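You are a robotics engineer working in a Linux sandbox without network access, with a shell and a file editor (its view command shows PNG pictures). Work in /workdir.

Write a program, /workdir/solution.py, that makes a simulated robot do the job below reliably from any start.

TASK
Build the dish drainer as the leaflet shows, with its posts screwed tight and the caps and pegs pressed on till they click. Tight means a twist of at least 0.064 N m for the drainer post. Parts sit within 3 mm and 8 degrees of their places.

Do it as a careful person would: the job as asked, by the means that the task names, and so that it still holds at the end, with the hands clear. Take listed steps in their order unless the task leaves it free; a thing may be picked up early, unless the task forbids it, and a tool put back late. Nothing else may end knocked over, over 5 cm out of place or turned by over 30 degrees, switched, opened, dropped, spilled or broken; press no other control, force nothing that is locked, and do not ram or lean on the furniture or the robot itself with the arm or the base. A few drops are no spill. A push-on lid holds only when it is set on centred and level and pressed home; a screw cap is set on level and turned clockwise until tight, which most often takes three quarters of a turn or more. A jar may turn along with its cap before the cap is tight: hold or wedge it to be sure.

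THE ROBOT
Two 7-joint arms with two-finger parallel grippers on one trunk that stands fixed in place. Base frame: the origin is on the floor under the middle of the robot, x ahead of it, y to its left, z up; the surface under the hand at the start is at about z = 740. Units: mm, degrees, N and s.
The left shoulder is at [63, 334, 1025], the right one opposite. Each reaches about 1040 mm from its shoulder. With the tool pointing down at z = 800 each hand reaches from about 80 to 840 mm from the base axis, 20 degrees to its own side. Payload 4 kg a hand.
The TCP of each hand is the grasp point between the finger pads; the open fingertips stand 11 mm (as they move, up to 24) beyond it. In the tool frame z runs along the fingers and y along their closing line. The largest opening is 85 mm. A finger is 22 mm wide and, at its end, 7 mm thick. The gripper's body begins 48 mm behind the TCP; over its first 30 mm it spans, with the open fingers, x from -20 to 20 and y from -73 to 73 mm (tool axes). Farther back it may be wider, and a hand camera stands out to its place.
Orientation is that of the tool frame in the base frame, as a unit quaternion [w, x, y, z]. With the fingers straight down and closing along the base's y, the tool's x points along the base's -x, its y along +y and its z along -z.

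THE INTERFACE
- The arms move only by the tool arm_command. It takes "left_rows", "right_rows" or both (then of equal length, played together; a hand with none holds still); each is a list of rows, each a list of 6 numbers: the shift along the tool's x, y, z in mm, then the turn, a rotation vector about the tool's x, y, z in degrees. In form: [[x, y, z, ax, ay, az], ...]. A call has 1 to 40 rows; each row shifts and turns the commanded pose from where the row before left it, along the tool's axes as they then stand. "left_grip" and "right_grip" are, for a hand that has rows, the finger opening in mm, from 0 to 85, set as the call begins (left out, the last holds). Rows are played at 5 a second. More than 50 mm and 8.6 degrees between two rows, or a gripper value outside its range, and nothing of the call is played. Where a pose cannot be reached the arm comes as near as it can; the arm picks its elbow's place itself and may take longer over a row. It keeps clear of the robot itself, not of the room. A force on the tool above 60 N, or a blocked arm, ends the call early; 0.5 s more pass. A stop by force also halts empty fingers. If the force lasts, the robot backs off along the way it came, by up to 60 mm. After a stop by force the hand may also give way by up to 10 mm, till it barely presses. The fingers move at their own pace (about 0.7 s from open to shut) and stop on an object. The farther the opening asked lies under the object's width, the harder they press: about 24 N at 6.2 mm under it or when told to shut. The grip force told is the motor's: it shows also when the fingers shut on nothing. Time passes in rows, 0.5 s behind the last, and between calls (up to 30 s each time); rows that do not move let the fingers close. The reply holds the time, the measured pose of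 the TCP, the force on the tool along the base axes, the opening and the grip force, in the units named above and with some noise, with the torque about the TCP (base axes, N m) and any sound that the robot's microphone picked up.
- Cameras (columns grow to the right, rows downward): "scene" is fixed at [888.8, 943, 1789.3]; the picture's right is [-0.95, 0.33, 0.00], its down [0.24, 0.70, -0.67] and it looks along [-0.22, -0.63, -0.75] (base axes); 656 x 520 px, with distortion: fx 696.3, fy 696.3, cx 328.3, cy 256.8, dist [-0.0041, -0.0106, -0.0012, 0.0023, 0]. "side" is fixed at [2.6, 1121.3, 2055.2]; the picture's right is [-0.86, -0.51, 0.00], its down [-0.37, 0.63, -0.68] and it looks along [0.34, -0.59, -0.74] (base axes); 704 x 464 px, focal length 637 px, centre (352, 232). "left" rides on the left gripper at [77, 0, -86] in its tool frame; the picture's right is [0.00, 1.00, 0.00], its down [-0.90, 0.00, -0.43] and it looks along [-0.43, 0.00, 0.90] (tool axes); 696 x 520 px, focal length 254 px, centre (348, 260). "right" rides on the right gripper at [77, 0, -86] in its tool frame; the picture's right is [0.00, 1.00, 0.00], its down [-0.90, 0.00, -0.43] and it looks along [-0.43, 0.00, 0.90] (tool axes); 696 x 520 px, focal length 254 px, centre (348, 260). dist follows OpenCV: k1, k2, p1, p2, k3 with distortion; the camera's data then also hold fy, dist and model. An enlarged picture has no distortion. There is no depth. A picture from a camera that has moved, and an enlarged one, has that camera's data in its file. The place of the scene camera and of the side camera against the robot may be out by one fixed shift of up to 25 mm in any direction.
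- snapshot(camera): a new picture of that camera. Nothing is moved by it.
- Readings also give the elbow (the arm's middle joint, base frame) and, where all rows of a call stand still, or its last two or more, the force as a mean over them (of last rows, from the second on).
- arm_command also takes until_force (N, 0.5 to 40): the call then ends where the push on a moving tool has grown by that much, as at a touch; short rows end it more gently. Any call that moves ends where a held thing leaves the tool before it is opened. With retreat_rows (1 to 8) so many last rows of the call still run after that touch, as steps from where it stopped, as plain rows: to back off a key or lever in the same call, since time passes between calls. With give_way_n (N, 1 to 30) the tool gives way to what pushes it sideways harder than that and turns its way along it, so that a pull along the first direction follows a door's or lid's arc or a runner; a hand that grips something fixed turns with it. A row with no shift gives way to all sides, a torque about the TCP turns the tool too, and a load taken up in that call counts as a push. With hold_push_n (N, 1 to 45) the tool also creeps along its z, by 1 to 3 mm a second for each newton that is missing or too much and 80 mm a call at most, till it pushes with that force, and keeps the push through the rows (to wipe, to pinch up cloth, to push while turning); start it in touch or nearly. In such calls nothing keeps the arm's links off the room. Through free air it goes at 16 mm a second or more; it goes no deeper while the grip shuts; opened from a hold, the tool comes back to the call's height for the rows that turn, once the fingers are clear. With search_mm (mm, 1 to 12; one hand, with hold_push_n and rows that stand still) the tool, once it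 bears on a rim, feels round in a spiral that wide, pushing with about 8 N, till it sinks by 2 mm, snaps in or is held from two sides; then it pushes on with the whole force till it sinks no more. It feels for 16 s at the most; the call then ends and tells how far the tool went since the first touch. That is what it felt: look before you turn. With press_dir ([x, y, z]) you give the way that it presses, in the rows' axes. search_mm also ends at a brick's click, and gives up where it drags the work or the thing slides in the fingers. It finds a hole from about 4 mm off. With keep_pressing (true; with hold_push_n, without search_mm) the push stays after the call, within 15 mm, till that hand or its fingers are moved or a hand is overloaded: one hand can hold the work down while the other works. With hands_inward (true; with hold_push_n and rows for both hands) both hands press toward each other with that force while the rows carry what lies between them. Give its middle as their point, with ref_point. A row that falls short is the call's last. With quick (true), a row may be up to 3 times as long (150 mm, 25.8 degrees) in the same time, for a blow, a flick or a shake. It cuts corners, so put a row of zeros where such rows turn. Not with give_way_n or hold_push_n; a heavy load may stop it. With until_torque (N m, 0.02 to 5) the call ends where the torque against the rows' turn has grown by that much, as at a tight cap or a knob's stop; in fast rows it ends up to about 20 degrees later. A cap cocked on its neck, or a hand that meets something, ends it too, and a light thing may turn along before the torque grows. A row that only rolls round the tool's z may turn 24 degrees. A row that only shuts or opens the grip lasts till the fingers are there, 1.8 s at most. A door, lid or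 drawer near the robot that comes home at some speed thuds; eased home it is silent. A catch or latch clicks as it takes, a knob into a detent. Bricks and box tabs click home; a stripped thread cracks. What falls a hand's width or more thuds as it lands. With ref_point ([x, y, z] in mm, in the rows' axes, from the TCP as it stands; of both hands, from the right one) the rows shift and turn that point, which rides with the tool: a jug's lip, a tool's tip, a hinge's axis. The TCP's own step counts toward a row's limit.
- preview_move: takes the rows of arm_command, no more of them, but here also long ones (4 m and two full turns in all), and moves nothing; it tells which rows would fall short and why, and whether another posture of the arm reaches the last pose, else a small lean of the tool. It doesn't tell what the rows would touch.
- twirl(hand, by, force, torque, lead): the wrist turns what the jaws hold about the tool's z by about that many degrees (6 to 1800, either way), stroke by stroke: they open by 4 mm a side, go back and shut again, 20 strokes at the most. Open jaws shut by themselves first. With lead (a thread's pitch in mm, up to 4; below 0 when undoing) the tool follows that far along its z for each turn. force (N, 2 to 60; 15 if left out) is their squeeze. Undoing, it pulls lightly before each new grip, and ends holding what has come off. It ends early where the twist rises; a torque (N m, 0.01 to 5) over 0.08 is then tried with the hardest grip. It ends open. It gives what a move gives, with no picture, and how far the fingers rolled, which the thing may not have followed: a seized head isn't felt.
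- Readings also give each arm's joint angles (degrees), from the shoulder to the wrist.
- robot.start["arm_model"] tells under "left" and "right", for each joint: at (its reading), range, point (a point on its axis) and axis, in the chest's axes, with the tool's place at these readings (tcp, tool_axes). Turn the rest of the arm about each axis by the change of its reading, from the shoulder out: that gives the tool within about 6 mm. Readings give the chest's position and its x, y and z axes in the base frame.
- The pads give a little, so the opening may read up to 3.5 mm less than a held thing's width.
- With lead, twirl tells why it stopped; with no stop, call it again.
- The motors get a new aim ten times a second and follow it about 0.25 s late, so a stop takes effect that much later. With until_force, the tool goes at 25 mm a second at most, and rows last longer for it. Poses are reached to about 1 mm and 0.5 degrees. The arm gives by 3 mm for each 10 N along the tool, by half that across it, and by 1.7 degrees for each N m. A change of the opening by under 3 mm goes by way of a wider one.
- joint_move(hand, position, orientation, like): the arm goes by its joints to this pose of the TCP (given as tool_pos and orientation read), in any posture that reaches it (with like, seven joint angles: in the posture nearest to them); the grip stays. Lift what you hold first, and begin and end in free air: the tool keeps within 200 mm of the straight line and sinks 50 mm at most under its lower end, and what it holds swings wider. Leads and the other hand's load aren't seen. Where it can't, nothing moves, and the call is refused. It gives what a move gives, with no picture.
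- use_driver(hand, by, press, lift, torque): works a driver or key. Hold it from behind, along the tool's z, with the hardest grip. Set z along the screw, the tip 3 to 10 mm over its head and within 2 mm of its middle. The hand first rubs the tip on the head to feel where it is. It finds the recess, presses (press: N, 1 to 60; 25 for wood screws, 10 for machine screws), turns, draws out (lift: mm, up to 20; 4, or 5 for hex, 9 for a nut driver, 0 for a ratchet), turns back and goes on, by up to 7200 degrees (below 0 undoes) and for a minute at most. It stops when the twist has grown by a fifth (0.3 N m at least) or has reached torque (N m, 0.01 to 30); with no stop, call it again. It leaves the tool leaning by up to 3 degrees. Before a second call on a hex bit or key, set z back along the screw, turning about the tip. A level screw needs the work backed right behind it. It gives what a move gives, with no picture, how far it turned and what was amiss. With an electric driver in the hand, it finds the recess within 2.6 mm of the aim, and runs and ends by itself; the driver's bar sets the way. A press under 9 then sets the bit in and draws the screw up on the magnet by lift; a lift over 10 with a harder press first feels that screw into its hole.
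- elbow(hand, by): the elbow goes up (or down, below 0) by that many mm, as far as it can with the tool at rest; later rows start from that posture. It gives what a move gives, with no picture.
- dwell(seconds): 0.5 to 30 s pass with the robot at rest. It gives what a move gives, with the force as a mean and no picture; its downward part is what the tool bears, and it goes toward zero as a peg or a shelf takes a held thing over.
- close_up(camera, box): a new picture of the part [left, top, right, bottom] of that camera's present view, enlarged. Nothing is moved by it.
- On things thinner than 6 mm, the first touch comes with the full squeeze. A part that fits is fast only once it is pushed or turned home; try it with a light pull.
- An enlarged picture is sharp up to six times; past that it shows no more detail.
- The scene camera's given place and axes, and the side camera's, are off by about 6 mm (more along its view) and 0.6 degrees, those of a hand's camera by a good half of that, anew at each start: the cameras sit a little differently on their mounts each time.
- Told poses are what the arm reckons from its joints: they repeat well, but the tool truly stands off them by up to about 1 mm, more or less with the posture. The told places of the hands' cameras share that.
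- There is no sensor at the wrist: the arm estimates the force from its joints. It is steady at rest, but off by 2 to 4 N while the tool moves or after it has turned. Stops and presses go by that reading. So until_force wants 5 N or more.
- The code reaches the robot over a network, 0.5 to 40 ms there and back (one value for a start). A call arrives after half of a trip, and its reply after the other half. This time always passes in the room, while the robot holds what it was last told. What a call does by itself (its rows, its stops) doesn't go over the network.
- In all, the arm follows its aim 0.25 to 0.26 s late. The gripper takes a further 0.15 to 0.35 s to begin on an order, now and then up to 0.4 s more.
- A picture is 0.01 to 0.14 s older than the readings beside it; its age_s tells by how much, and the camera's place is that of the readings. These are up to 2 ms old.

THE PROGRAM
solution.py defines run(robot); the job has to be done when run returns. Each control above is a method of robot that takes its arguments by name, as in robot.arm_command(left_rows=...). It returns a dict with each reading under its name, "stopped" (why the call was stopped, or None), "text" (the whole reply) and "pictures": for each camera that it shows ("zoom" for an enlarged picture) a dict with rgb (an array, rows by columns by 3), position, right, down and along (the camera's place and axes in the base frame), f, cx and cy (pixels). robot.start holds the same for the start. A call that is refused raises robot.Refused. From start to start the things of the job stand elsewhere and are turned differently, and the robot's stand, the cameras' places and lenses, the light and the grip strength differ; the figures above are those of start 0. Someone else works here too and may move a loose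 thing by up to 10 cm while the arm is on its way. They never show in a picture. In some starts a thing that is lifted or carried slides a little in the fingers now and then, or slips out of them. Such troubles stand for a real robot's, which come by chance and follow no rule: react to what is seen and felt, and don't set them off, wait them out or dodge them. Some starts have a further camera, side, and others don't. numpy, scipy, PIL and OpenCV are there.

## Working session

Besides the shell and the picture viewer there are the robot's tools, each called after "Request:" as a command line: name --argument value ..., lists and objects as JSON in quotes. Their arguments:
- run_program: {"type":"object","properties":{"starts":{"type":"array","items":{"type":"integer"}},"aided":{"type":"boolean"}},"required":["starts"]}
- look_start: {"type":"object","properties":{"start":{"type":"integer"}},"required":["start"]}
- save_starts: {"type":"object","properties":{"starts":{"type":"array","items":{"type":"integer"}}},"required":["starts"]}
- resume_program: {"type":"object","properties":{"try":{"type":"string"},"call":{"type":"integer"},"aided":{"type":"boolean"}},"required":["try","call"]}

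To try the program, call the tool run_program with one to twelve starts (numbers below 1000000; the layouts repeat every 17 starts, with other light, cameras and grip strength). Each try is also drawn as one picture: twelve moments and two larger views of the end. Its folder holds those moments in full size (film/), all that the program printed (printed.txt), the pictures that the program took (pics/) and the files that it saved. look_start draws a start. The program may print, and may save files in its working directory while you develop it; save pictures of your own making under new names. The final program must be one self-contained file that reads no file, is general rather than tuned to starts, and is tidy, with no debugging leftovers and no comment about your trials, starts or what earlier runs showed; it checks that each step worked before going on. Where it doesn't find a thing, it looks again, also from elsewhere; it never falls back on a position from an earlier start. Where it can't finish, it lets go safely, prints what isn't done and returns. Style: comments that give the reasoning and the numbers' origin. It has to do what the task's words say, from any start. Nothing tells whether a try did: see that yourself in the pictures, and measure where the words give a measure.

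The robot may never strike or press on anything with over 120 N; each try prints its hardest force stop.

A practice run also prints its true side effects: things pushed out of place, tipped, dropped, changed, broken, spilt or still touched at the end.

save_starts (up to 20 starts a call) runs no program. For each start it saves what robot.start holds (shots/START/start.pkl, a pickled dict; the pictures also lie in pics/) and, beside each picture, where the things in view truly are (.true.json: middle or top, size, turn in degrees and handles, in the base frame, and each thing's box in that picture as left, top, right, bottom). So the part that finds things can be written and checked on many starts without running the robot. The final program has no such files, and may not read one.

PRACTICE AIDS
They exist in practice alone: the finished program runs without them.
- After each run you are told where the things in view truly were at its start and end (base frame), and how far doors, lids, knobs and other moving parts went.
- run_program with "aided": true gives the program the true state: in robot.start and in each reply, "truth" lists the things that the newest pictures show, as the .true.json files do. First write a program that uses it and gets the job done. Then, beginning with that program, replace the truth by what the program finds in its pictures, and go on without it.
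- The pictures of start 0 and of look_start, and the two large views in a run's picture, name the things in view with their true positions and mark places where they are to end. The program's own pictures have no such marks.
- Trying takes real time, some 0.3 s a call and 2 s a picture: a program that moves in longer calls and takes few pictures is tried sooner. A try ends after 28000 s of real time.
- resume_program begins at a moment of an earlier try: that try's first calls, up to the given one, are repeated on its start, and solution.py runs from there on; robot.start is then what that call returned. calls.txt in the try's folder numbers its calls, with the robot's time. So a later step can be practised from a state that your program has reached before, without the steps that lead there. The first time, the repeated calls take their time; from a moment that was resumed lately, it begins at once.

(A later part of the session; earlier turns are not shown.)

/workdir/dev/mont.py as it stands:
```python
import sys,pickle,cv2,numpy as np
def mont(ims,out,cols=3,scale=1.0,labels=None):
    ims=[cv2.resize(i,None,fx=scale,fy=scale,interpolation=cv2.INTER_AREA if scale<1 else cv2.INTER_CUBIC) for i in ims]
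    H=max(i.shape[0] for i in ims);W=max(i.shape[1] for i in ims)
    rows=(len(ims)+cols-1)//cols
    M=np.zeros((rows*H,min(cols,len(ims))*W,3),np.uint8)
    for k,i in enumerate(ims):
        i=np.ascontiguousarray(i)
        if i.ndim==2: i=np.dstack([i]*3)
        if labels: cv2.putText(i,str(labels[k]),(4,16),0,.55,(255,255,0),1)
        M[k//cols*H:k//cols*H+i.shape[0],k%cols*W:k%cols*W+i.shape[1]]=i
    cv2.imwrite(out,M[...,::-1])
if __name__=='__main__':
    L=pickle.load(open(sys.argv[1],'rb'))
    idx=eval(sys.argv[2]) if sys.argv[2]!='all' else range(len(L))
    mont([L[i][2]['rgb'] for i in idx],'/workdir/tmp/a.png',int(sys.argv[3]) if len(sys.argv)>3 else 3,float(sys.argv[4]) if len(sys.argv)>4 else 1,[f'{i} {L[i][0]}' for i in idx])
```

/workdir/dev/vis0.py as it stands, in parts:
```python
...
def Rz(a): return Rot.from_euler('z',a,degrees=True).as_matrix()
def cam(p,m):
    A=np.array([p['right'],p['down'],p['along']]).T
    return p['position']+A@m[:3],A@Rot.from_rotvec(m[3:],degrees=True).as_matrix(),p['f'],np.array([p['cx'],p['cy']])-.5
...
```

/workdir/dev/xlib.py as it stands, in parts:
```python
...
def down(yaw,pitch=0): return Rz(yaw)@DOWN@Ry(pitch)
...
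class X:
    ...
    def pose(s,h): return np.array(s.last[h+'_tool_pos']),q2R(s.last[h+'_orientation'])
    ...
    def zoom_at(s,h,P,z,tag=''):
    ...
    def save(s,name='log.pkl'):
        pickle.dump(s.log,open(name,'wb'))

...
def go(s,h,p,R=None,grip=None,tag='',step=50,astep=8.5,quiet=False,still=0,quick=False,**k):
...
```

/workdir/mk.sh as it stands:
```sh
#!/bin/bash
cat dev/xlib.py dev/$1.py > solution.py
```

View /workdir/tmp/a.png

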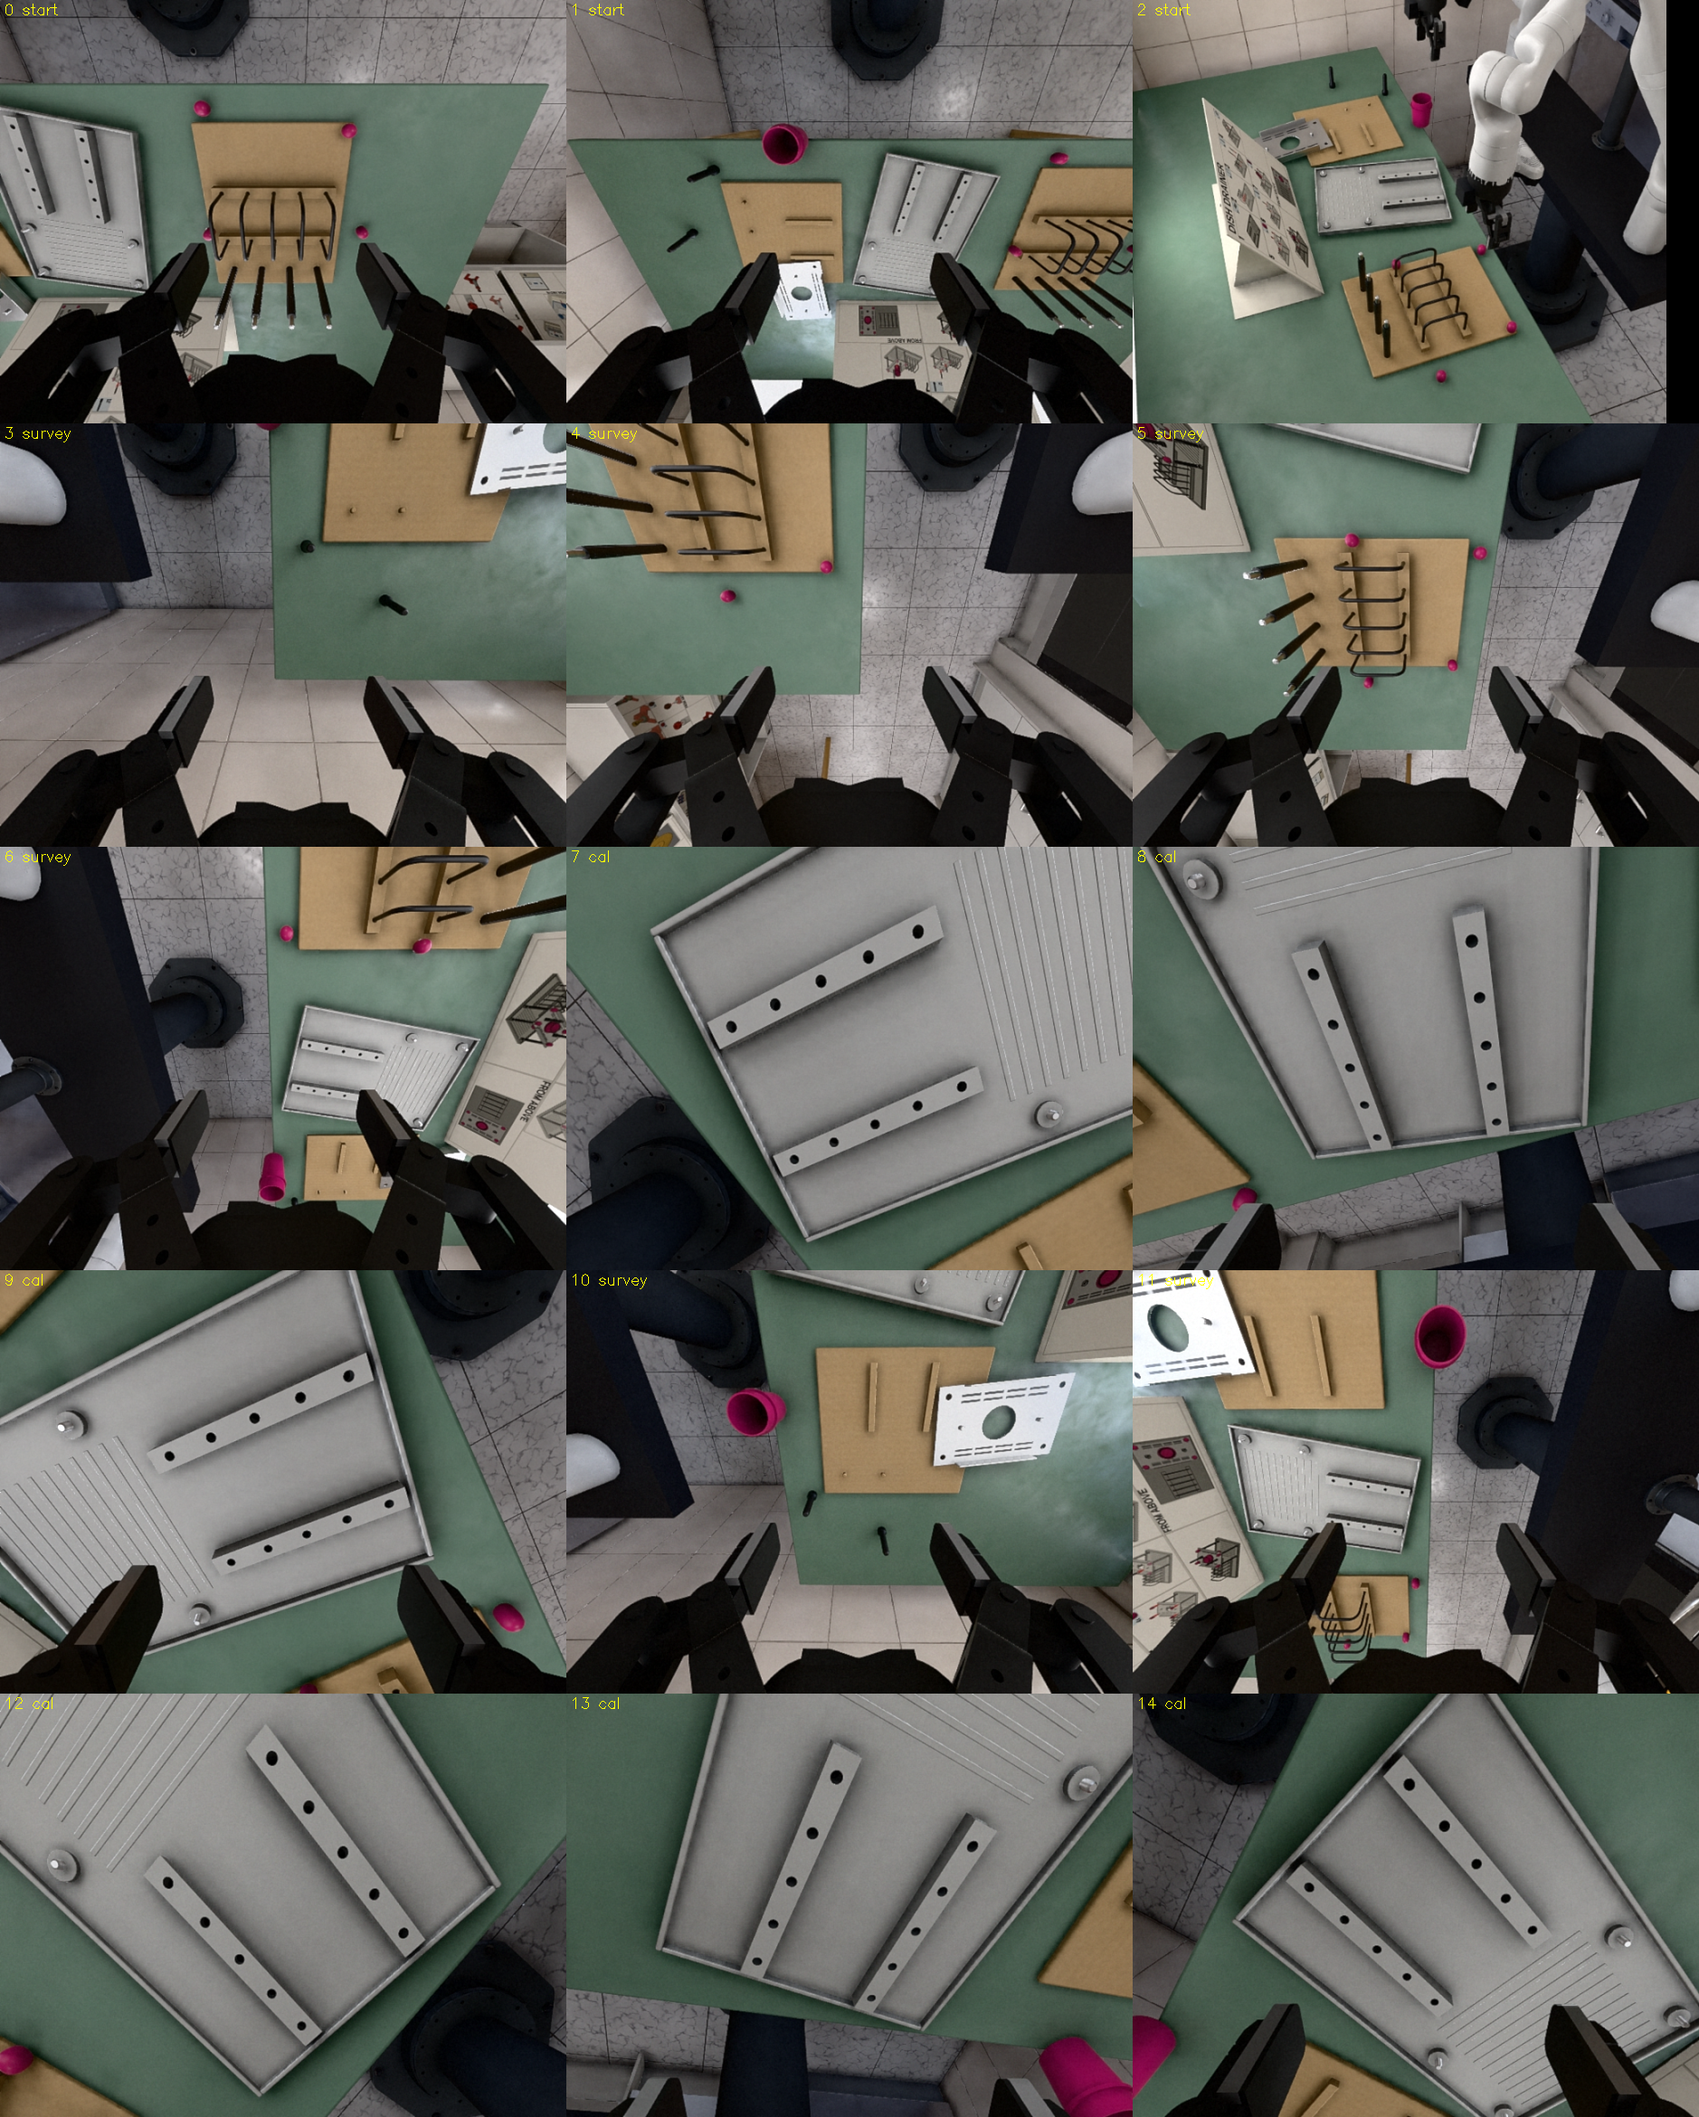

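```bash
cd /workdir && python3 -c "
import pickle,sys
sys.path.insert(0,'dev')
from mont import mont
ims=[];lab=[]
for s in range(17):
    d=pickle.load(open(f'shots/{s}/start.pkl','rb'))
    print(s,list(d['pictures']),d['left_tool_pos'],d['right_tool_pos'],d['chest position'], d['pictures']['scene']['position'].round())
    ims.append(d['pictures']['scene']['rgb']);lab.append(s)
mont(ims,'tmp/a.png',5,.6,lab)
"
```

```text
0 ['scene', 'right', 'left', 'side'] [517.6, 354.4, 991.2] [438.5, -137.9, 1058.3] [0.1, 0.0, 1024.8] [ 889.  943. 1789.]
1 ['scene', 'right', 'left', 'side'] [426.5, 172.0, 1079.5] [487.8, -240.2, 1005.7] [0.0, 0.1, 1024.8] [ 805.  698. 1400.]
2 ['scene', 'right', 'left', 'side'] [495.5, 550.9, 1006.8] [375.9, -7.4, 1027.8] [-0.2, 0.1, 1024.8] [  66.  806. 1384.]
3 ['scene', 'right', 'left', 'side'] [492.9, 229.9, 1053.2] [506.7, -196.5, 1010.9] [-0.2, 0.0, 1024.8] [ 385.  752. 1502.]
4 ['scene', 'right', 'left', 'side'] [479.2, 256.1, 1016.7] [532.2, -110.3, 1002.6] [0.0, -0.1, 1024.6] [ 917.  871. 1625.]
5 ['scene', 'right', 'left', 'side'] [502.0, 205.9, 1025.5] [505.3, -198.2, 1044.2] [0.1, 0.0, 1025.0] [ 365.  686. 1400.]
6 ['scene', 'right', 'left', 'side'] [516.4, 546.7, 1020.2] [372.5, -54.6, 1047.2] [0.0, -0.2, 1024.7] [-229. 1016. 1546.]
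7 ['scene', 'right', 'left', 'side'] [472.9, 471.4, 1002.4] [376.5, -7.2, 1064.5] [-0.3, 0.1, 1024.7] [ -47.  763. 1432.]
8 ['scene', 'right', 'left', 'side'] [492.0, 568.9, 1012.6] [459.0, -32.6, 998.0] [-0.1, 0.0, 1024.7] [  76.  783. 1414.]
9 ['scene', 'right', 'left', 'side'] [446.0, 310.1, 1082.9] [532.0, -107.0, 1024.6] [-0.0, -0.0, 1024.9] [ 115.  651. 1560.]
10 ['scene', 'right', 'left', 'side'] [487.6, 239.6, 1032.7] [497.4, -219.1, 1042.2] [-0.1, 0.1, 1024.8] [ 654.  679. 1555.]
11 ['scene', 'right', 'left', 'side'] [549.5, 302.1, 986.7] [447.4, -106.4, 1060.1] [0.0, 0.1, 1024.8] [ 109. -660. 1373.]
12 ['scene', 'right', 'left', 'side'] [549.5, 392.6, 983.1] [375.7, -18.4, 1085.4] [0.1, 0.1, 1024.8] [ 146.  754. 1524.]
13 ['scene', 'right', 'left', 'side'] [461.2, 287.7, 1079.6] [533.1, -105.8, 1001.5] [-0.1, -0.2, 1024.6] [ 734.  712. 1489.]
14 ['scene', 'right', 'left', 'side'] [498.2, 217.4, 1049.8] [492.6, -230.2, 1053.4] [-0.1, 0.1, 1024.9] [ 879.  373. 1528.]
15 ['scene', 'right', 'left', 'side'] [497.5, 381.5, 1079.6] [451.9, -85.1, 1087.6] [0.0, 0.1, 1024.9] [ 165. 1090. 1536.]
16 ['scene', 'right', 'left', 'side'] [546.5, 375.1, 1016.2] [375.0, -32.2, 1059.3] [0.1, 0.0, 1024.8] [ 798.  621. 1534.]
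```

View /workdir/tmp/a.png

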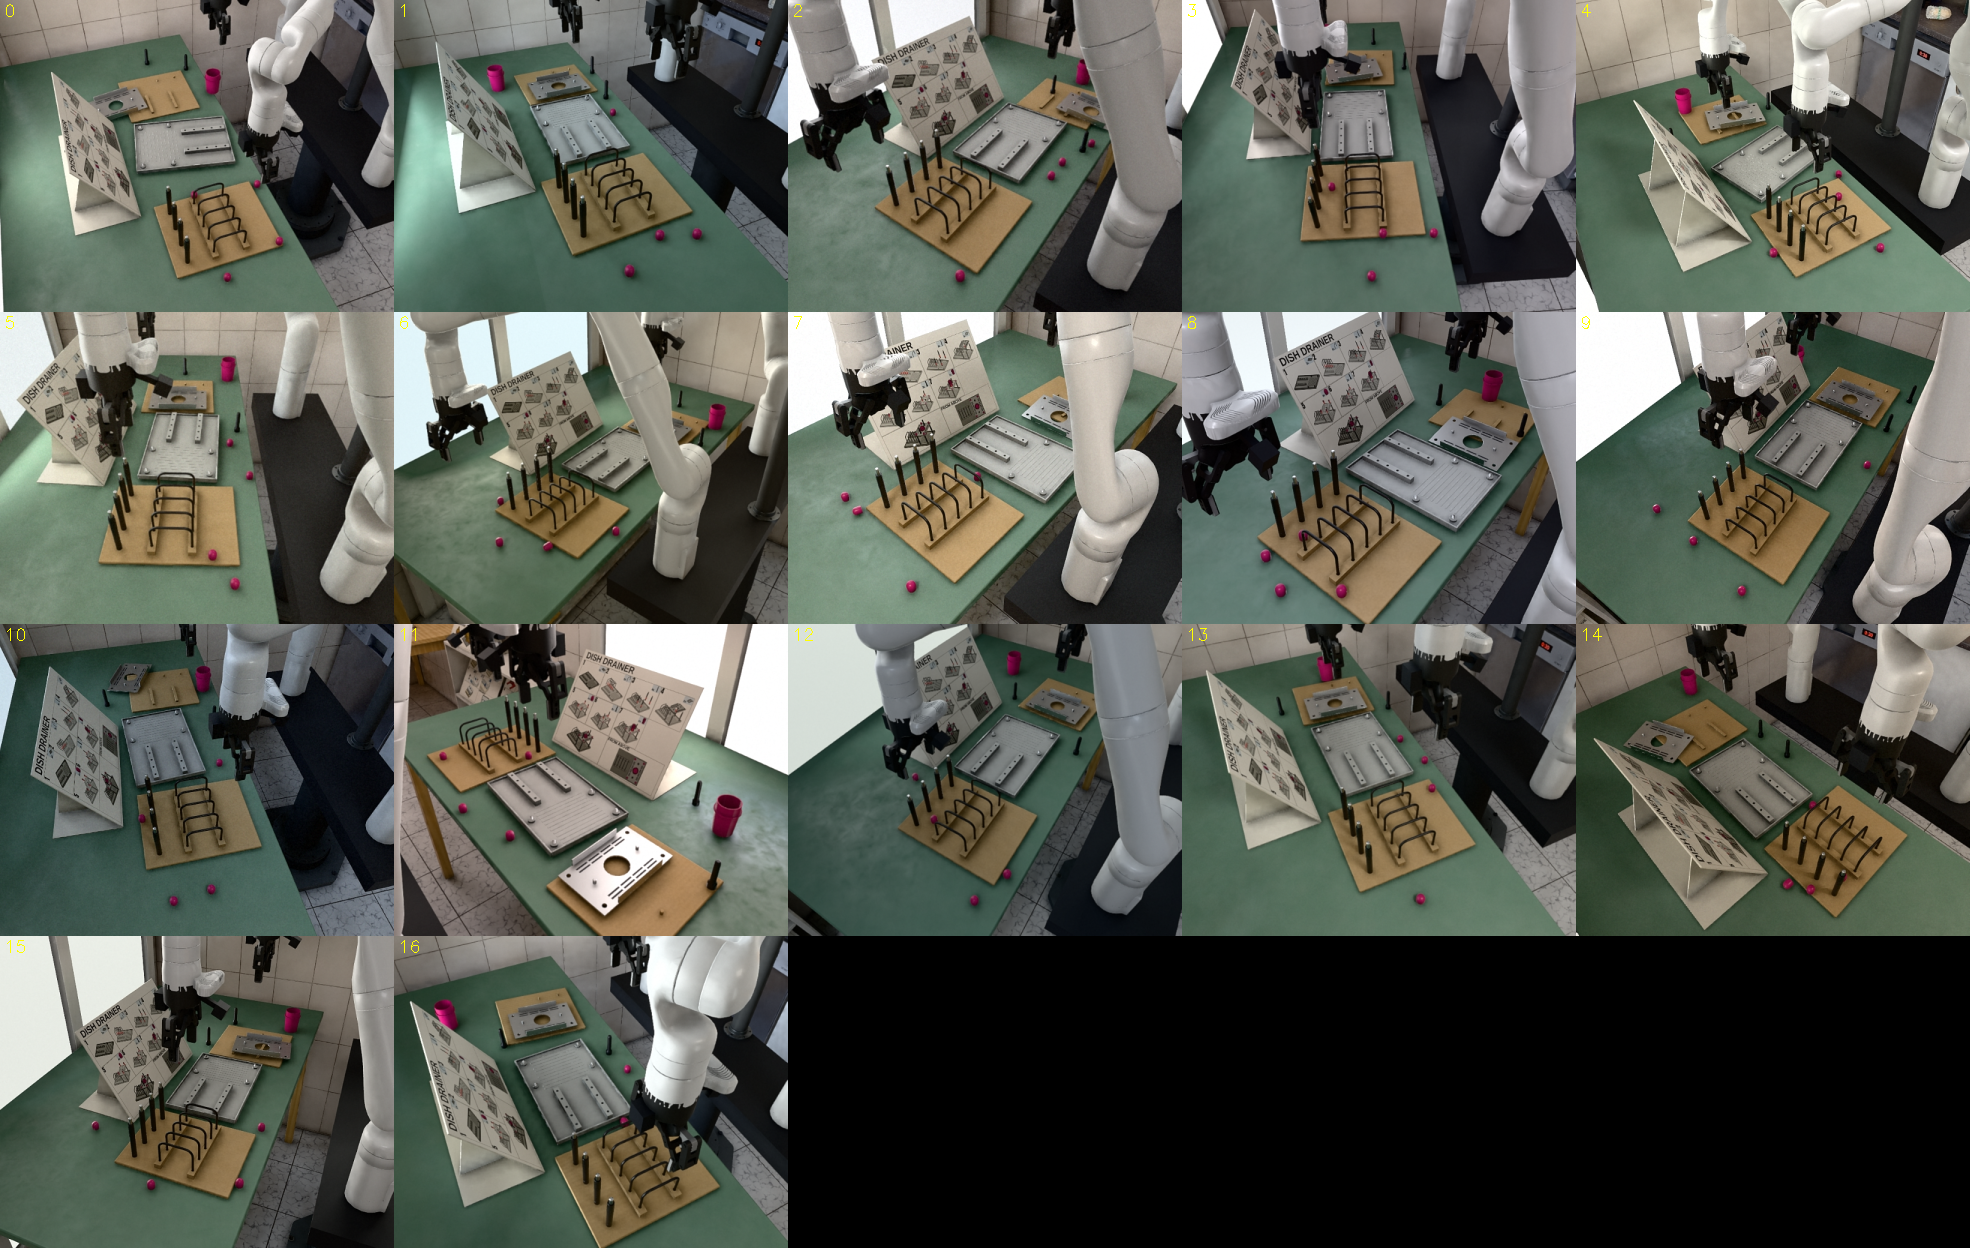

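```bash
cd /workdir && python3 -c "
import pickle
for r in ('003','004','005'):
    L=pickle.load(open(f'runs/{r}_start11/log.pkl','rb'))
    print(r,[(i,l[0],l[1],round(l[2]['f'])) for i,l in enumerate(L)])
"; cat dev/g2.py; grep -h "rv\|twist" runs/009_start11/printed.txt | head -60 | cut -c1-200
```

```text
003 [(0, 'base0', 'left', 508), (1, 'base-45', 'left', 508), (2, 'base-90', 'left', 508), (3, 'base-135', 'left', 508), (4, 'base-180', 'left', 508), (5, 'basep', 'left', 508), (6, 'basep', 'left', 508), (7, 'board', 'left', 254), (8, 'hoops', 'left', 636), (9, 'hoops', 'left', 636), (10, 'posts', 'left', 634), (11, 'cap', 'left', 1520), (12, 'shelf', 'right', 634), (13, 'shelf', 'right', 636), (14, 'shelf', 'right', 636), (15, 'shelf', 'right', 636), (16, 'shelf', 'right', 636), (17, 'shelf', 'right', 634), (18, 'cup', 'right', 1017), (19, 'shut', 'right', 254), (20, '40', 'right', 254)]
004 [(0, 'base30', 'left', 508), (1, 'base100', 'left', 508), (2, 'base170', 'left', 508), (3, 'base240', 'left', 508), (4, 'base300', 'left', 508), (5, 'basep', 'left', 508), (6, 'basep', 'left', 508), (7, 'hoops', 'left', 636), (8, 'hoops', 'left', 636), (9, 'hoops', 'left', 636), (10, 'posts', 'left', 636), (11, 'base60', 'right', 432), (12, 'base150', 'right', 432), (13, 'base240', 'right', 432), (14, 'base330', 'right', 432), (15, 'basep', 'right', 432), (16, 'shelf', 'right', 560), (17, 'shelf', 'right', 558), (18, 'shelf', 'right', 558), (19, 'shelf', 'right', 560), (20, 'shelf', 'right', 560)]
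005 [(0, 'side', 'scene', 1077), (1, 'front', 'scene', 1077), (2, 'hover', 'left', 636), (3, 'held', 'left', 508), (4, 'air', 'left', 508), (5, 'over', 'left', 636), (6, 'over', 'scene', 3170), (7, 'in', 'left', 634), (8, 'done', 'scene', 3170), (9, 'phover', 'left', 636), (10, 'pair', 'left', 508), (11, 'pover', 'left', 1271), (12, 'pover', 'scene', 3786), (13, 'pin', 'scene', 3786)]
import pickle,cv2,numpy as np
from scipy.optimize import least_squares
from scipy.spatial.transform import Rotation as Rot
np.set_printoptions(precision=2,suppress=True,linewidth=150)
L=pickle.load(open('runs/004_start11/log.pkl','rb'))
def q2R(q): return Rot.from_quat([q[1],q[2],q[3],q[0]]).as_matrix()
def blobs(p,lo=20,hi=900):
    g=p['rgb'].astype(np.float32).mean(2)
    bg=cv2.morphologyEx(g,cv2.MORPH_CLOSE,np.ones((31,31)))
    m=(g<.6*bg).astype(np.uint8)
    n,lab,st,c=cv2.connectedComponentsWithStats(m)
    out=[]
    for i in range(1,n):
        if lo<st[i,4]<hi and st[i,4]>.6*st[i,2]*st[i,3] and .6<st[i,2]/st[i,3]<1.6: out.append([*c[i],st[i,4]])
    return np.array(out)
def cam(k,m,usetool=False):
    t,h,p,r=L[k];A=np.array([p['right'],p['down'],p['along']]).T
    c=p['position']
    if usetool: c=r[h+'_tool_pos']+q2R(r[h+'_orientation'])@[77,0,-86.3]
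    return c+A@m[:3],A@Rot.from_rotvec(m[3:],degrees=True).as_matrix(),p['f'],np.array([p['cx'],p['cy']])-.5
def proj(C,P):
    v=(P-C[0])@C[1];return C[3]+C[2]*v[:,:2]/v[:,2:]
def holes(x):
    Q=np.array([[-80+x[4]*i,s*x[5],0] for s in(-1,1) for i in range(-2,3)])
    return Q@Rot.from_euler('z',x[3],degrees=True).as_matrix().T+x[:3]
res={}
if __name__=='__main__':
  for k,(t,h,p,r) in enumerate(L):
    R=q2R(r[h+'_orientation']);print(k,t,h,p['position']-r[h+'_tool_pos']-R@[77,0,-86.3])
for h in('left','right'):
  for usetool in (True,False):
    x0=np.array([524,-18,762,-93,32,46,0,0,0,0,0,0.])
    obs=[]
    for k,(t,hh,p,r) in enumerate(L):
        if hh==h and t.startswith('base'):
            b=blobs(p);u=proj(cam(k,x0[6:]),holes(x0))
            D=np.linalg.norm(u[:,None]-b[None,:,:2],axis=2);ok=D.min(1)<20
            obs.append((k,np.where(ok)[0],b[D.argmin(1)[ok],:2]))
    f=lambda x:np.concatenate([(proj(cam(k,x[6:],usetool),holes(x)[i])-u).ravel() for k,i,u in obs])
    s=least_squares(f,x0,loss='soft_l1',f_scale=.5)
    res[h]=s.x
    if __name__=='__main__':
        print(h,usetool,s.x,'rms',np.sqrt(np.mean(s.fun**2)),len(s.fun))
        print('  sd',np.sqrt(np.diag(np.linalg.inv(s.jac.T@s.jac)))*.3)
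        print([ (k,len(i),np.round((proj(cam(k,s.x[6:],usetool),holes(s.x)[i])-u).mean(0),2).tolist()) for k,i,u in obs])
```

```bash
cd /workdir && python3 dev/mont.py runs/011_start16/log.pkl "[0,1,3,4,5,6,10,11,8]" 3 0.95; python3 - <<'E'
import json
for s in (16,):
    for t in json.load(open(f'shots/{s}/pics/000_scene.true.json'))['things']:
        if t['name'] not in('plate hoop','drainer post'): print(t)
E
ls runs/00[6-9]* runs/010*; tail -n 30 runs/008_start11/printed.txt | cut -c1-220
```

```text
{'name': 'drainer base', 'centre': [535.0, -20.0, 753.0], 'size': [320.0, 220.0, 27.0], 'yaw': -90.0, 'tilt': 0, 'foot_top_z': [740.0, 767.0], 'box': [201, 170, 394, 348]}
{'name': 'drainer shelf', 'centre': [500.0, -320.0, 767.0], 'size': [128.0, 206.0, 22.0], 'yaw': -98.0, 'tilt': 0, 'foot_top_z': [756.0, 778.0], 'box': [189, 107, 306, 172]}
{'name': 'cutlery cup', 'centre': [778.0, -449.0, 783.0], 'size': [59.0, 59.0, 86.0], 'yaw': 123.0, 'tilt': 0, 'foot_top_z': [740.0, 826.0], 'box': [67, 106, 107, 157]}
{'name': 'ball cap', 'centre': [461.0, 155.0, 749.0], 'size': [18.0, 18.0, 22.0], 'yaw': -3.0, 'tilt': 89, 'foot_top_z': [740.0, 758.0], 'box': [377, 302, 392, 318]}
{'name': 'ball cap', 'centre': [335.0, 225.0, 749.0], 'size': [18.0, 18.0, 22.0], 'yaw': 90.0, 'tilt': 89, 'foot_top_z': [740.0, 758.0]}
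{'name': 'ball cap', 'centre': [395.0, 99.0, 751.0], 'size': [18.0, 18.0, 22.0], 'yaw': 148.0, 'tilt': 0, 'foot_top_z': [740.0, 761.0]}
{'name': 'ball cap', 'centre': [357.0, -5.0, 751.0], 'size': [18.0, 18.0, 22.0], 'yaw': -158.0, 'tilt': 0, 'foot_top_z': [740.0, 761.0], 'box': [384, 214, 395, 229]}
runs/006_start11:
calls.txt
film
film.png
log.pkl
pics
printed.txt
solution.py

runs/007_start11:
calls.txt
film
film.png
log.pkl
pics
printed.txt
solution.py

runs/008_start11:
calls.txt
film
film.png
printed.txt
solution.py

runs/009_start11:
calls.txt
film
film.png
log.pkl
pics
printed.txt
solution.py

runs/010_start11:
calls.txt
film
film.png
log.pkl
pics
printed.txt
solution.py
push left t 61.4 p [434.2 -53.  870.5] rv [ -0.1  -0.1 -75.2] F [-1.4, -1.9, 4.7] T [0.0, 0.13, 0.05] w 14.0 40.2 stop None rt 1.9
roll left t 66.7 p [434.4 -53.1 869.6] rv [  0.   -0.2 -15.2] F [-3.0, -0.2, 0.7] T [0.02, -0.63, 0.13] w 14.0 40.0 stop stopped in row 15 (left hand): the torque grew by the amount asked; the commanded pose is now the m
     stopped in row 15 (left hand): the torque grew by the amount asked; the commanded pose is now the measured one
[14.7, 57.1, -65.1, 81.2, 52.4, 74.4, 112.0]
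open left t 68.3 p [434.3 -53.1 869.6] rv [  0.   -0.3 -15.2] F [-2.8, -1.5, 0.1] T [-0.03, -0.65, 0.19] w 23.8 0.1 stop None rt 3.4
back left t 73.1 p [434.7 -53.6 869.8] rv [  0.1  -0.2 -75. ] F [-1.5, -1.4, -0.2] T [0.24, -0.22, 0.01] w 23.8 0.1 stop None rt 5.1
[81.2, 58.9, 75.1, 84.2, -57.0, 80.2, -109.0]
shut left t 74.2 p [434.5 -53.5 869.5] rv [  0.1  -0.1 -75.2] F [-1.7, -1.1, -0.4] T [0.11, -0.12, -0.04] w 14.0 36.6 stop None rt 2.1
roll left t 79.2 p [434.6 -53.2 869. ] rv [ 0.1 -0.5 13. ] F [-0.8, -0.6, 2.2] T [0.02, -0.19, 0.09] w 14.0 37.1 stop stopped in row 15 (left hand): the torque grew by the amount asked; the commanded pose is now the meas
     stopped in row 15 (left hand): the torque grew by the amount asked; the commanded pose is now the measured one
[18.0, 52.2, -54.9, 81.4, 44.2, 69.0, 88.8]
open left t 80.3 p [434.5 -53.1 868.9] rv [ 0.1 -0.5 13. ] F [-0.6, -0.5, 0.3] T [0.03, -0.27, 0.1] w 23.8 0.0 stop None rt 2.4
Traceback (most recent call last):
  File "solution.py", line 139, in run
    x.rel(h,[[0,0,0,0,0,-50]]*6,tag='back',quick=True) if k==1 else x.rel(h,[[0,0,0,0,0,-23.076]]*13,tag='back')
    ~~~~~^^^^^^^^^^^^^^^^^^^^^^^^^^^^^^^^^^^^^^^^^^^^^
  File "solution.py", line 44, in rel
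    r=s.call('arm_command',**{h+'_rows':rows},**k); s.show(h,tag); return r
  File "solution.py", line 14, in call
    r=getattr(s.r,name)(**k)
Refused: row 1 steps farther than a row can; nothing moved
```

View /workdir/tmp/a.png

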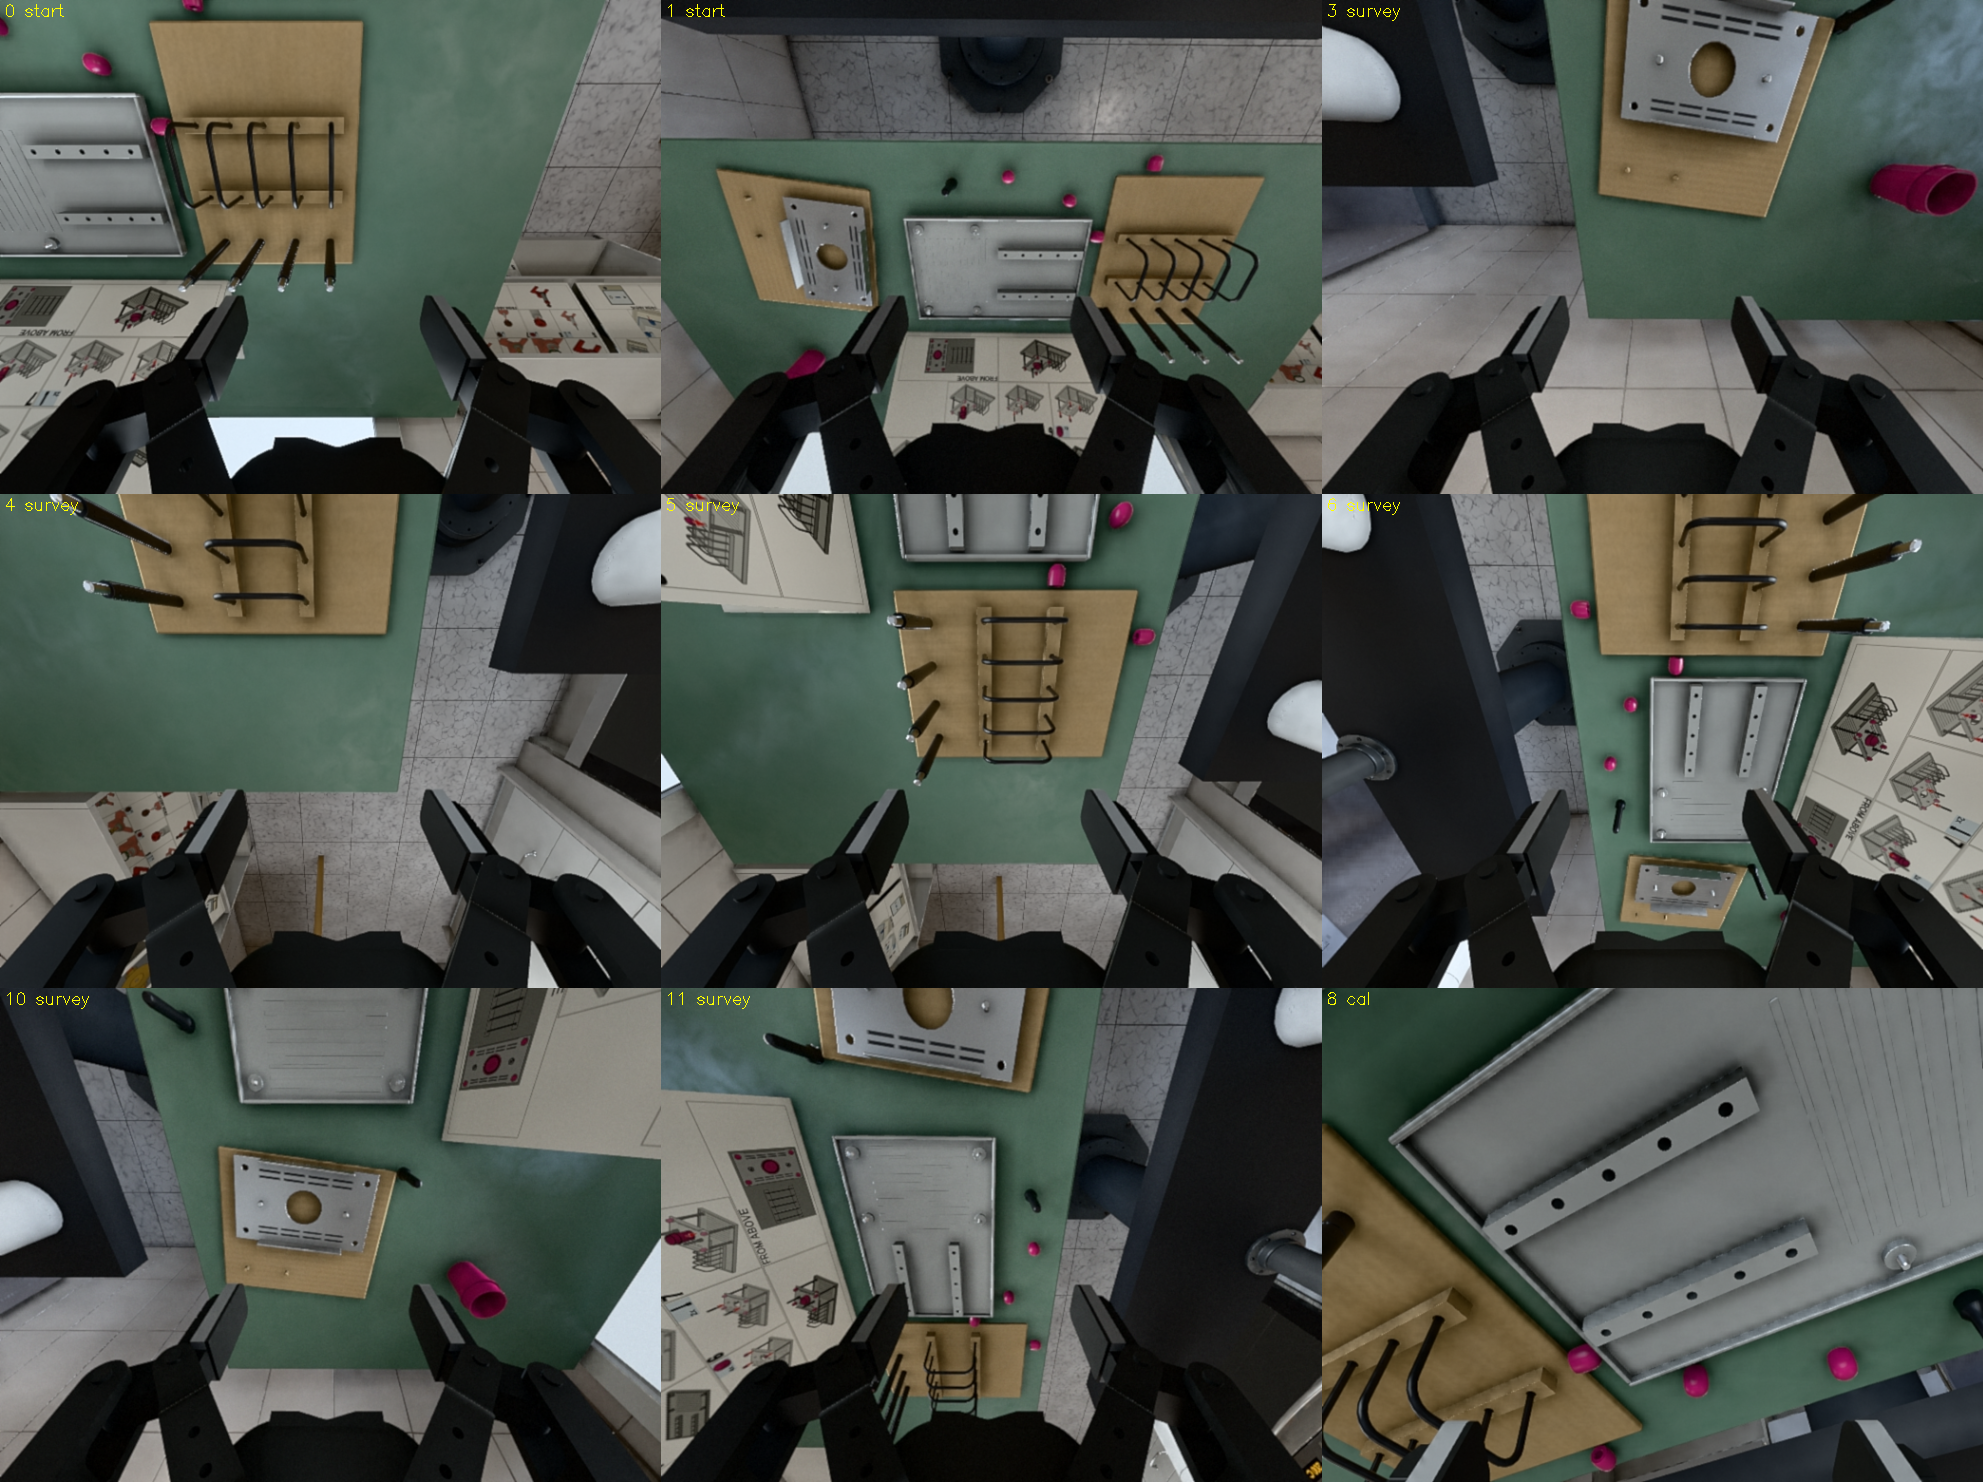

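```bash
cd /workdir && python3 - <<'E'
import sys;sys.path.insert(0,'dev')
from vis0 import *
L=pickle.load(open('runs/011_start16/log.pkl','rb'))
def bp(k,u,z):
    C=cam(L[k][2],np.array([0,0,0,0,0,0.]));d=C[1]@[*((np.array(u)-C[3])/C[2]),1];return C[0]+d*(z-C[0][2])/d[2]
print(bp(1,(302,199),745),bp(10,(426,196),745),bp(10,(195,35),745))
E
cat > dev/e6.py <<'E'
def run(robot):
    x=X(robot)
    b=[t for t in robot.start['truth'] if t['name']=='drainer base'][0]
    H=np.array([*b['centre'][:2],767])+Rz(b['yaw'])@[-76,0,0]
    def view(h,T,yaw,d,z,tag,pitch=0,off=8):
        R=down(yaw,pitch)
        dirn=R@np.array([-np.sin(np.radians(off)),0,np.cos(np.radians(off))])
        c=np.array(T)-dirn*d;p=c-R@[77,0,-86]
        if x.pose(h)[0][2]<930: x.go(h,[*x.pose(h)[0][:2],950],quick=True,quiet=True)
        x.go(h,[*p[:2],max(p[2],950)],R,quick=True,quiet=True)
        x.go(h,p,R,quick=True,tag=tag,still=1);x.zoom_at(h,T,z,tag)
    x.go('right',[430,-470,1020],down(270),quick=True,quiet=True)
    hd=np.degrees(np.arctan2(H[1]-330,H[0]-60))
    view('left',H,hd+270,300,2,'cal',off=0);view('left',H,hd+180,270,2,'cal',pitch=-20,off=15);view('left',H,hd+90,230,1.6,'cal',off=20)
    view('left',[335,225,749],90,200,6,'lycap',off=0)
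    view('left',[335,225,749],180,200,6,'lycap',off=25,pitch=0)
    view('left',[461,155,749],180,250,6,'lycap',off=0)
    view('left',[395,99,751],90,260,6,'cap',off=20,pitch=-25)
    view('left',[395,99,751],180,230,6,'cap',off=20,pitch=-20)
    x.go('left',[380,480,1000],down(180),quick=True,quiet=True)
    hd=np.degrees(np.arctan2(H[1]+330,H[0]-60))
    view('right',H,hd+90,300,2,'cal',off=0);view('right',H,hd+180,270,2,'cal',pitch=-20,off=15);view('right',H,hd+270,230,1.6,'cal',off=20)
    P=[352,-105,770]
    view('right',P,270,260,5,'peg',off=20,pitch=-25)
    view('right',P,0,260,5,'peg',off=25,pitch=-15)
    view('right',P,180,260,5,'peg',off=25,pitch=-15)
    P=[778,-449,783]
    view('right',P,180,260,4,'cup',off=20,pitch=-35)
    view('right',P,150,260,4,'cup',off=15,pitch=-20)
    P=[500,-320,765]
    view('right',P,180,240,4,'shelf',off=25,pitch=-30)
    view('right',P,270,240,4,'shelf',off=25,pitch=-30)
    x.save()
E
./mk.sh e6
```

```text
[ 385.27 -103.83  745.  ] [ 651.67 -279.    745.  ] [ 371.71 -100.86  745.  ]
```

```bash
cd /workdir && sed -i 's/P=\[352,-105,770\]/P=[378,-103,772]/' dev/e6.py && ./mk.sh e6
```

```text
(no output)
```

Request:
run_program --starts '[16]' --aided true

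```text
start 16: the program ran to its end; ended at 69 s after 66 calls; force stops 0; side effects: none; picture: runs/012_start16/film.png
truly, at the start (base frame, mm): drainer base middle [535.0, -20.0, 753.0], turned -90.0 degrees; plate hoop middle [505.0, 374.0, 789.0], turned -90.0 degrees; plate hoop middle [505.0, 332.0, 789.0], turned -90.0 degrees; plate hoop middle [505.0, 290.0, 789.0], turned -90.0 degrees; plate hoop middle [505.0, 248.0, 789.0], turned -90.0 degrees; plate hoop middle [505.0, 206.0, 789.0], turned -90.0 degrees; drainer shelf middle [500.0, -320.0, 767.0], turned -98.0 degrees; cutlery cup middle [778.0, -449.0, 783.0], turned 123.0 degrees; drainer post middle [625.0, 373.0, 812.0], turned -90.0 degrees; ball cap middle [461.0, 155.0, 749.0], turned -3.0 degrees; drainer post middle [625.0, 318.0, 812.0], turned -90.0 degrees; ball cap middle [335.0, 225.0, 749.0], turned 90.0 degrees; drainer post middle [625.0, 263.0, 812.0], turned -90.0 degrees; ball cap middle [395.0, 99.0, 751.0], turned 148.0 degrees; drainer post middle [625.0, 208.0, 812.0], turned -90.0 degrees; ball cap middle [357.0, -5.0, 751.0], turned -158.0 degrees
truly, at the end (base frame, mm): drainer base middle [535.0, -20.0, 753.0], turned -90.0 degrees; plate hoop middle [505.0, 374.0, 789.0], turned -90.0 degrees; plate hoop middle [505.0, 332.0, 789.0], turned -90.0 degrees; plate hoop middle [505.0, 290.0, 789.0], turned -90.0 degrees; plate hoop middle [505.0, 248.0, 789.0], turned -90.0 degrees; plate hoop middle [505.0, 206.0, 789.0], turned -90.0 degrees; drainer shelf middle [500.0, -320.0, 767.0], turned -98.0 degrees; cutlery cup middle [778.0, -449.0, 783.0], turned 123.0 degrees; drainer post middle [625.0, 373.0, 812.0], turned -90.0 degrees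; ball cap middle [461.0, 155.0, 749.0], turned -3.0 degrees; drainer post middle [625.0, 318.0, 812.0], turned -90.0 degrees; ball cap middle [335.0, 225.0, 749.0], turned 90.0 degrees; drainer post middle [625.0, 263.0, 812.0], turned -90.0 degrees; ball cap middle [395.0, 99.0, 751.0], turned 148.0 degrees; drainer post middle [625.0, 208.0, 812.0], turned -90.0 degrees; ball cap middle [357.0, -5.0, 751.0], turned -158.0 degrees
.2] w 85.2 0.2 stop None rt 1.6
cap n1 dt0.9 err[ 0.1  -0.18 -0.35] left t 26.9 p [395.1  21.1 889.1] rv [ 19.5 -19.7  88.8] F [2.7, -1.7, 0.8] T [0.07, 0.36, 0.23] w 85.2 0.1 stop None rt 0.9
cap n1 dt0.9 err[-0.07 -0.3  -0.41] left t 30.4 p [441.   98.7 872.3] rv [ -31.3    0.2 -177.1] F [2.5, -2.6, -0.5] T [0.34, 0.36, -0.02] w 85.2 0.0 stop None rt 0.9
cal n1 dt1.7 err[-0.34  0.24 -0.5 ] right t 38.9 p [486.1 116.  980.5] rv [  0.3  -0.3 129.3] F [0.8, 3.0, -5.4] T [-0.7, 0.06, -0.01] w 85.2 0.1 stop None rt 2.1
cal n3 dt0.7 err[-44.91  12.92  31.31] right t 41.4 p [531.3 102.4 965. ] rv [ 11.   10.1 174.1] F [0.9, 3.1, -3.4] T [-0.77, 0.08, 0.27] w 85.2 0.0 stop None rt 0.9
     right hand out of reach, approached as far as the arm can: row 1 (row 1: joint 6 at its end (1 is at the shoulder); short by 18.0 mm and 15.0 degrees)
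cal n1 dt0.9 err[ 0.15 -0.09 -1.13] right t 45.0 p [534.1  57.2 896. ] rv [ -0.5   0.4 -51.1] F [-0.4, 1.4, -2.1] T [-0.34, 0.01, 0.0] w 85.2 0.0 stop None rt 2.4
peg n1 dt1.0 err[-0.6  -0.32 -0.75] right t 48.2 p [377.4 -25.6 909.7] rv [-19.6 -19.7 -88.5] F [0.4, 2.1, -2.1] T [-0.51, 0.05, -0.03] w 85.2 0.1 stop None rt 1.0
peg n1 dt0.9 err[-0.21  0.2   0.87] right t 52.0 p [ 307.3 -102.8  908.9] rv [  0.2 -14.7  -0.1] F [-3.0, -0.6, 0.8] T [-0.02, -0.31, 0.09] w 85.2 0.1 stop None rt 1.8
peg n1 dt0.9 err[0.11 0.5  0.17] right t 56.5 p [ 448.6 -102.5  908.2] rv [ -23.    -0.2 -178.2] F [2.1, 3.6, -3.9] T [-0.71, 0.38, 0.2] w 85.2 0.0 stop None rt 1.1
cup n4 dt0.8 err[-250.18  200.4    42.05] right t 60.8 p [ 628.4 -248.6  947.9] rv [ -35.6    0.2 -176.3] F [1.2, 2.9, -5.6] T [-0.79, 0.55, 0.18] w 85.2 0.0 stop None rt 0.7
     right hand out of reach, approached as far as the arm can: row 1 (row 1: joint 6 at its end (1 is at the shoulder); short by 79.0 mm and 3.0 degrees)
cup n3 dt1.7 err[-172.21  196.28    5.4 ] right t 63.2 p [ 646.8 -276.4  946.9] rv [ 31.4  -1.2 173.9] F [2.3, 2.1, -5.1] T [-0.5, 0.59, 0.15] w 85.2 0.1 stop None rt 1.4
     right hand out of reach, approached as far as the arm can: row 1 (row 1: joint 6 at its end (1 is at the shoulder); short by 72.0 mm and 7.0 degrees)
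shelf n1 dt1.1 err[-0.31 -0.8  -0.48] right t 65.1 p [ 586.6 -320.8  866.2] rv [ -46.9   -0.4 -173.4] F [1.3, 1.8, -3.9] T [-0.51, 0.28, 0.41] w 85.2 0.0 stop None rt 1.1
shelf n1 dt0.9 err[-0.4  -0.61 -0.28] right t 69.2 p [ 499.6 -233.7  866.4] rv [-23.6 -23.4 -87.6] F [-0.4, 1.6, -2.6] T [-0.61, -0.16, 0.1] w 85.2 0.1 stop None rt 1.7
```

```bash
cd /workdir && python3 dev/mont.py runs/012_start16/log.pkl "[3,4,5,6,7,11,12,13,14,15,16,17]" 3 0.9
```

```text
(no output)
```

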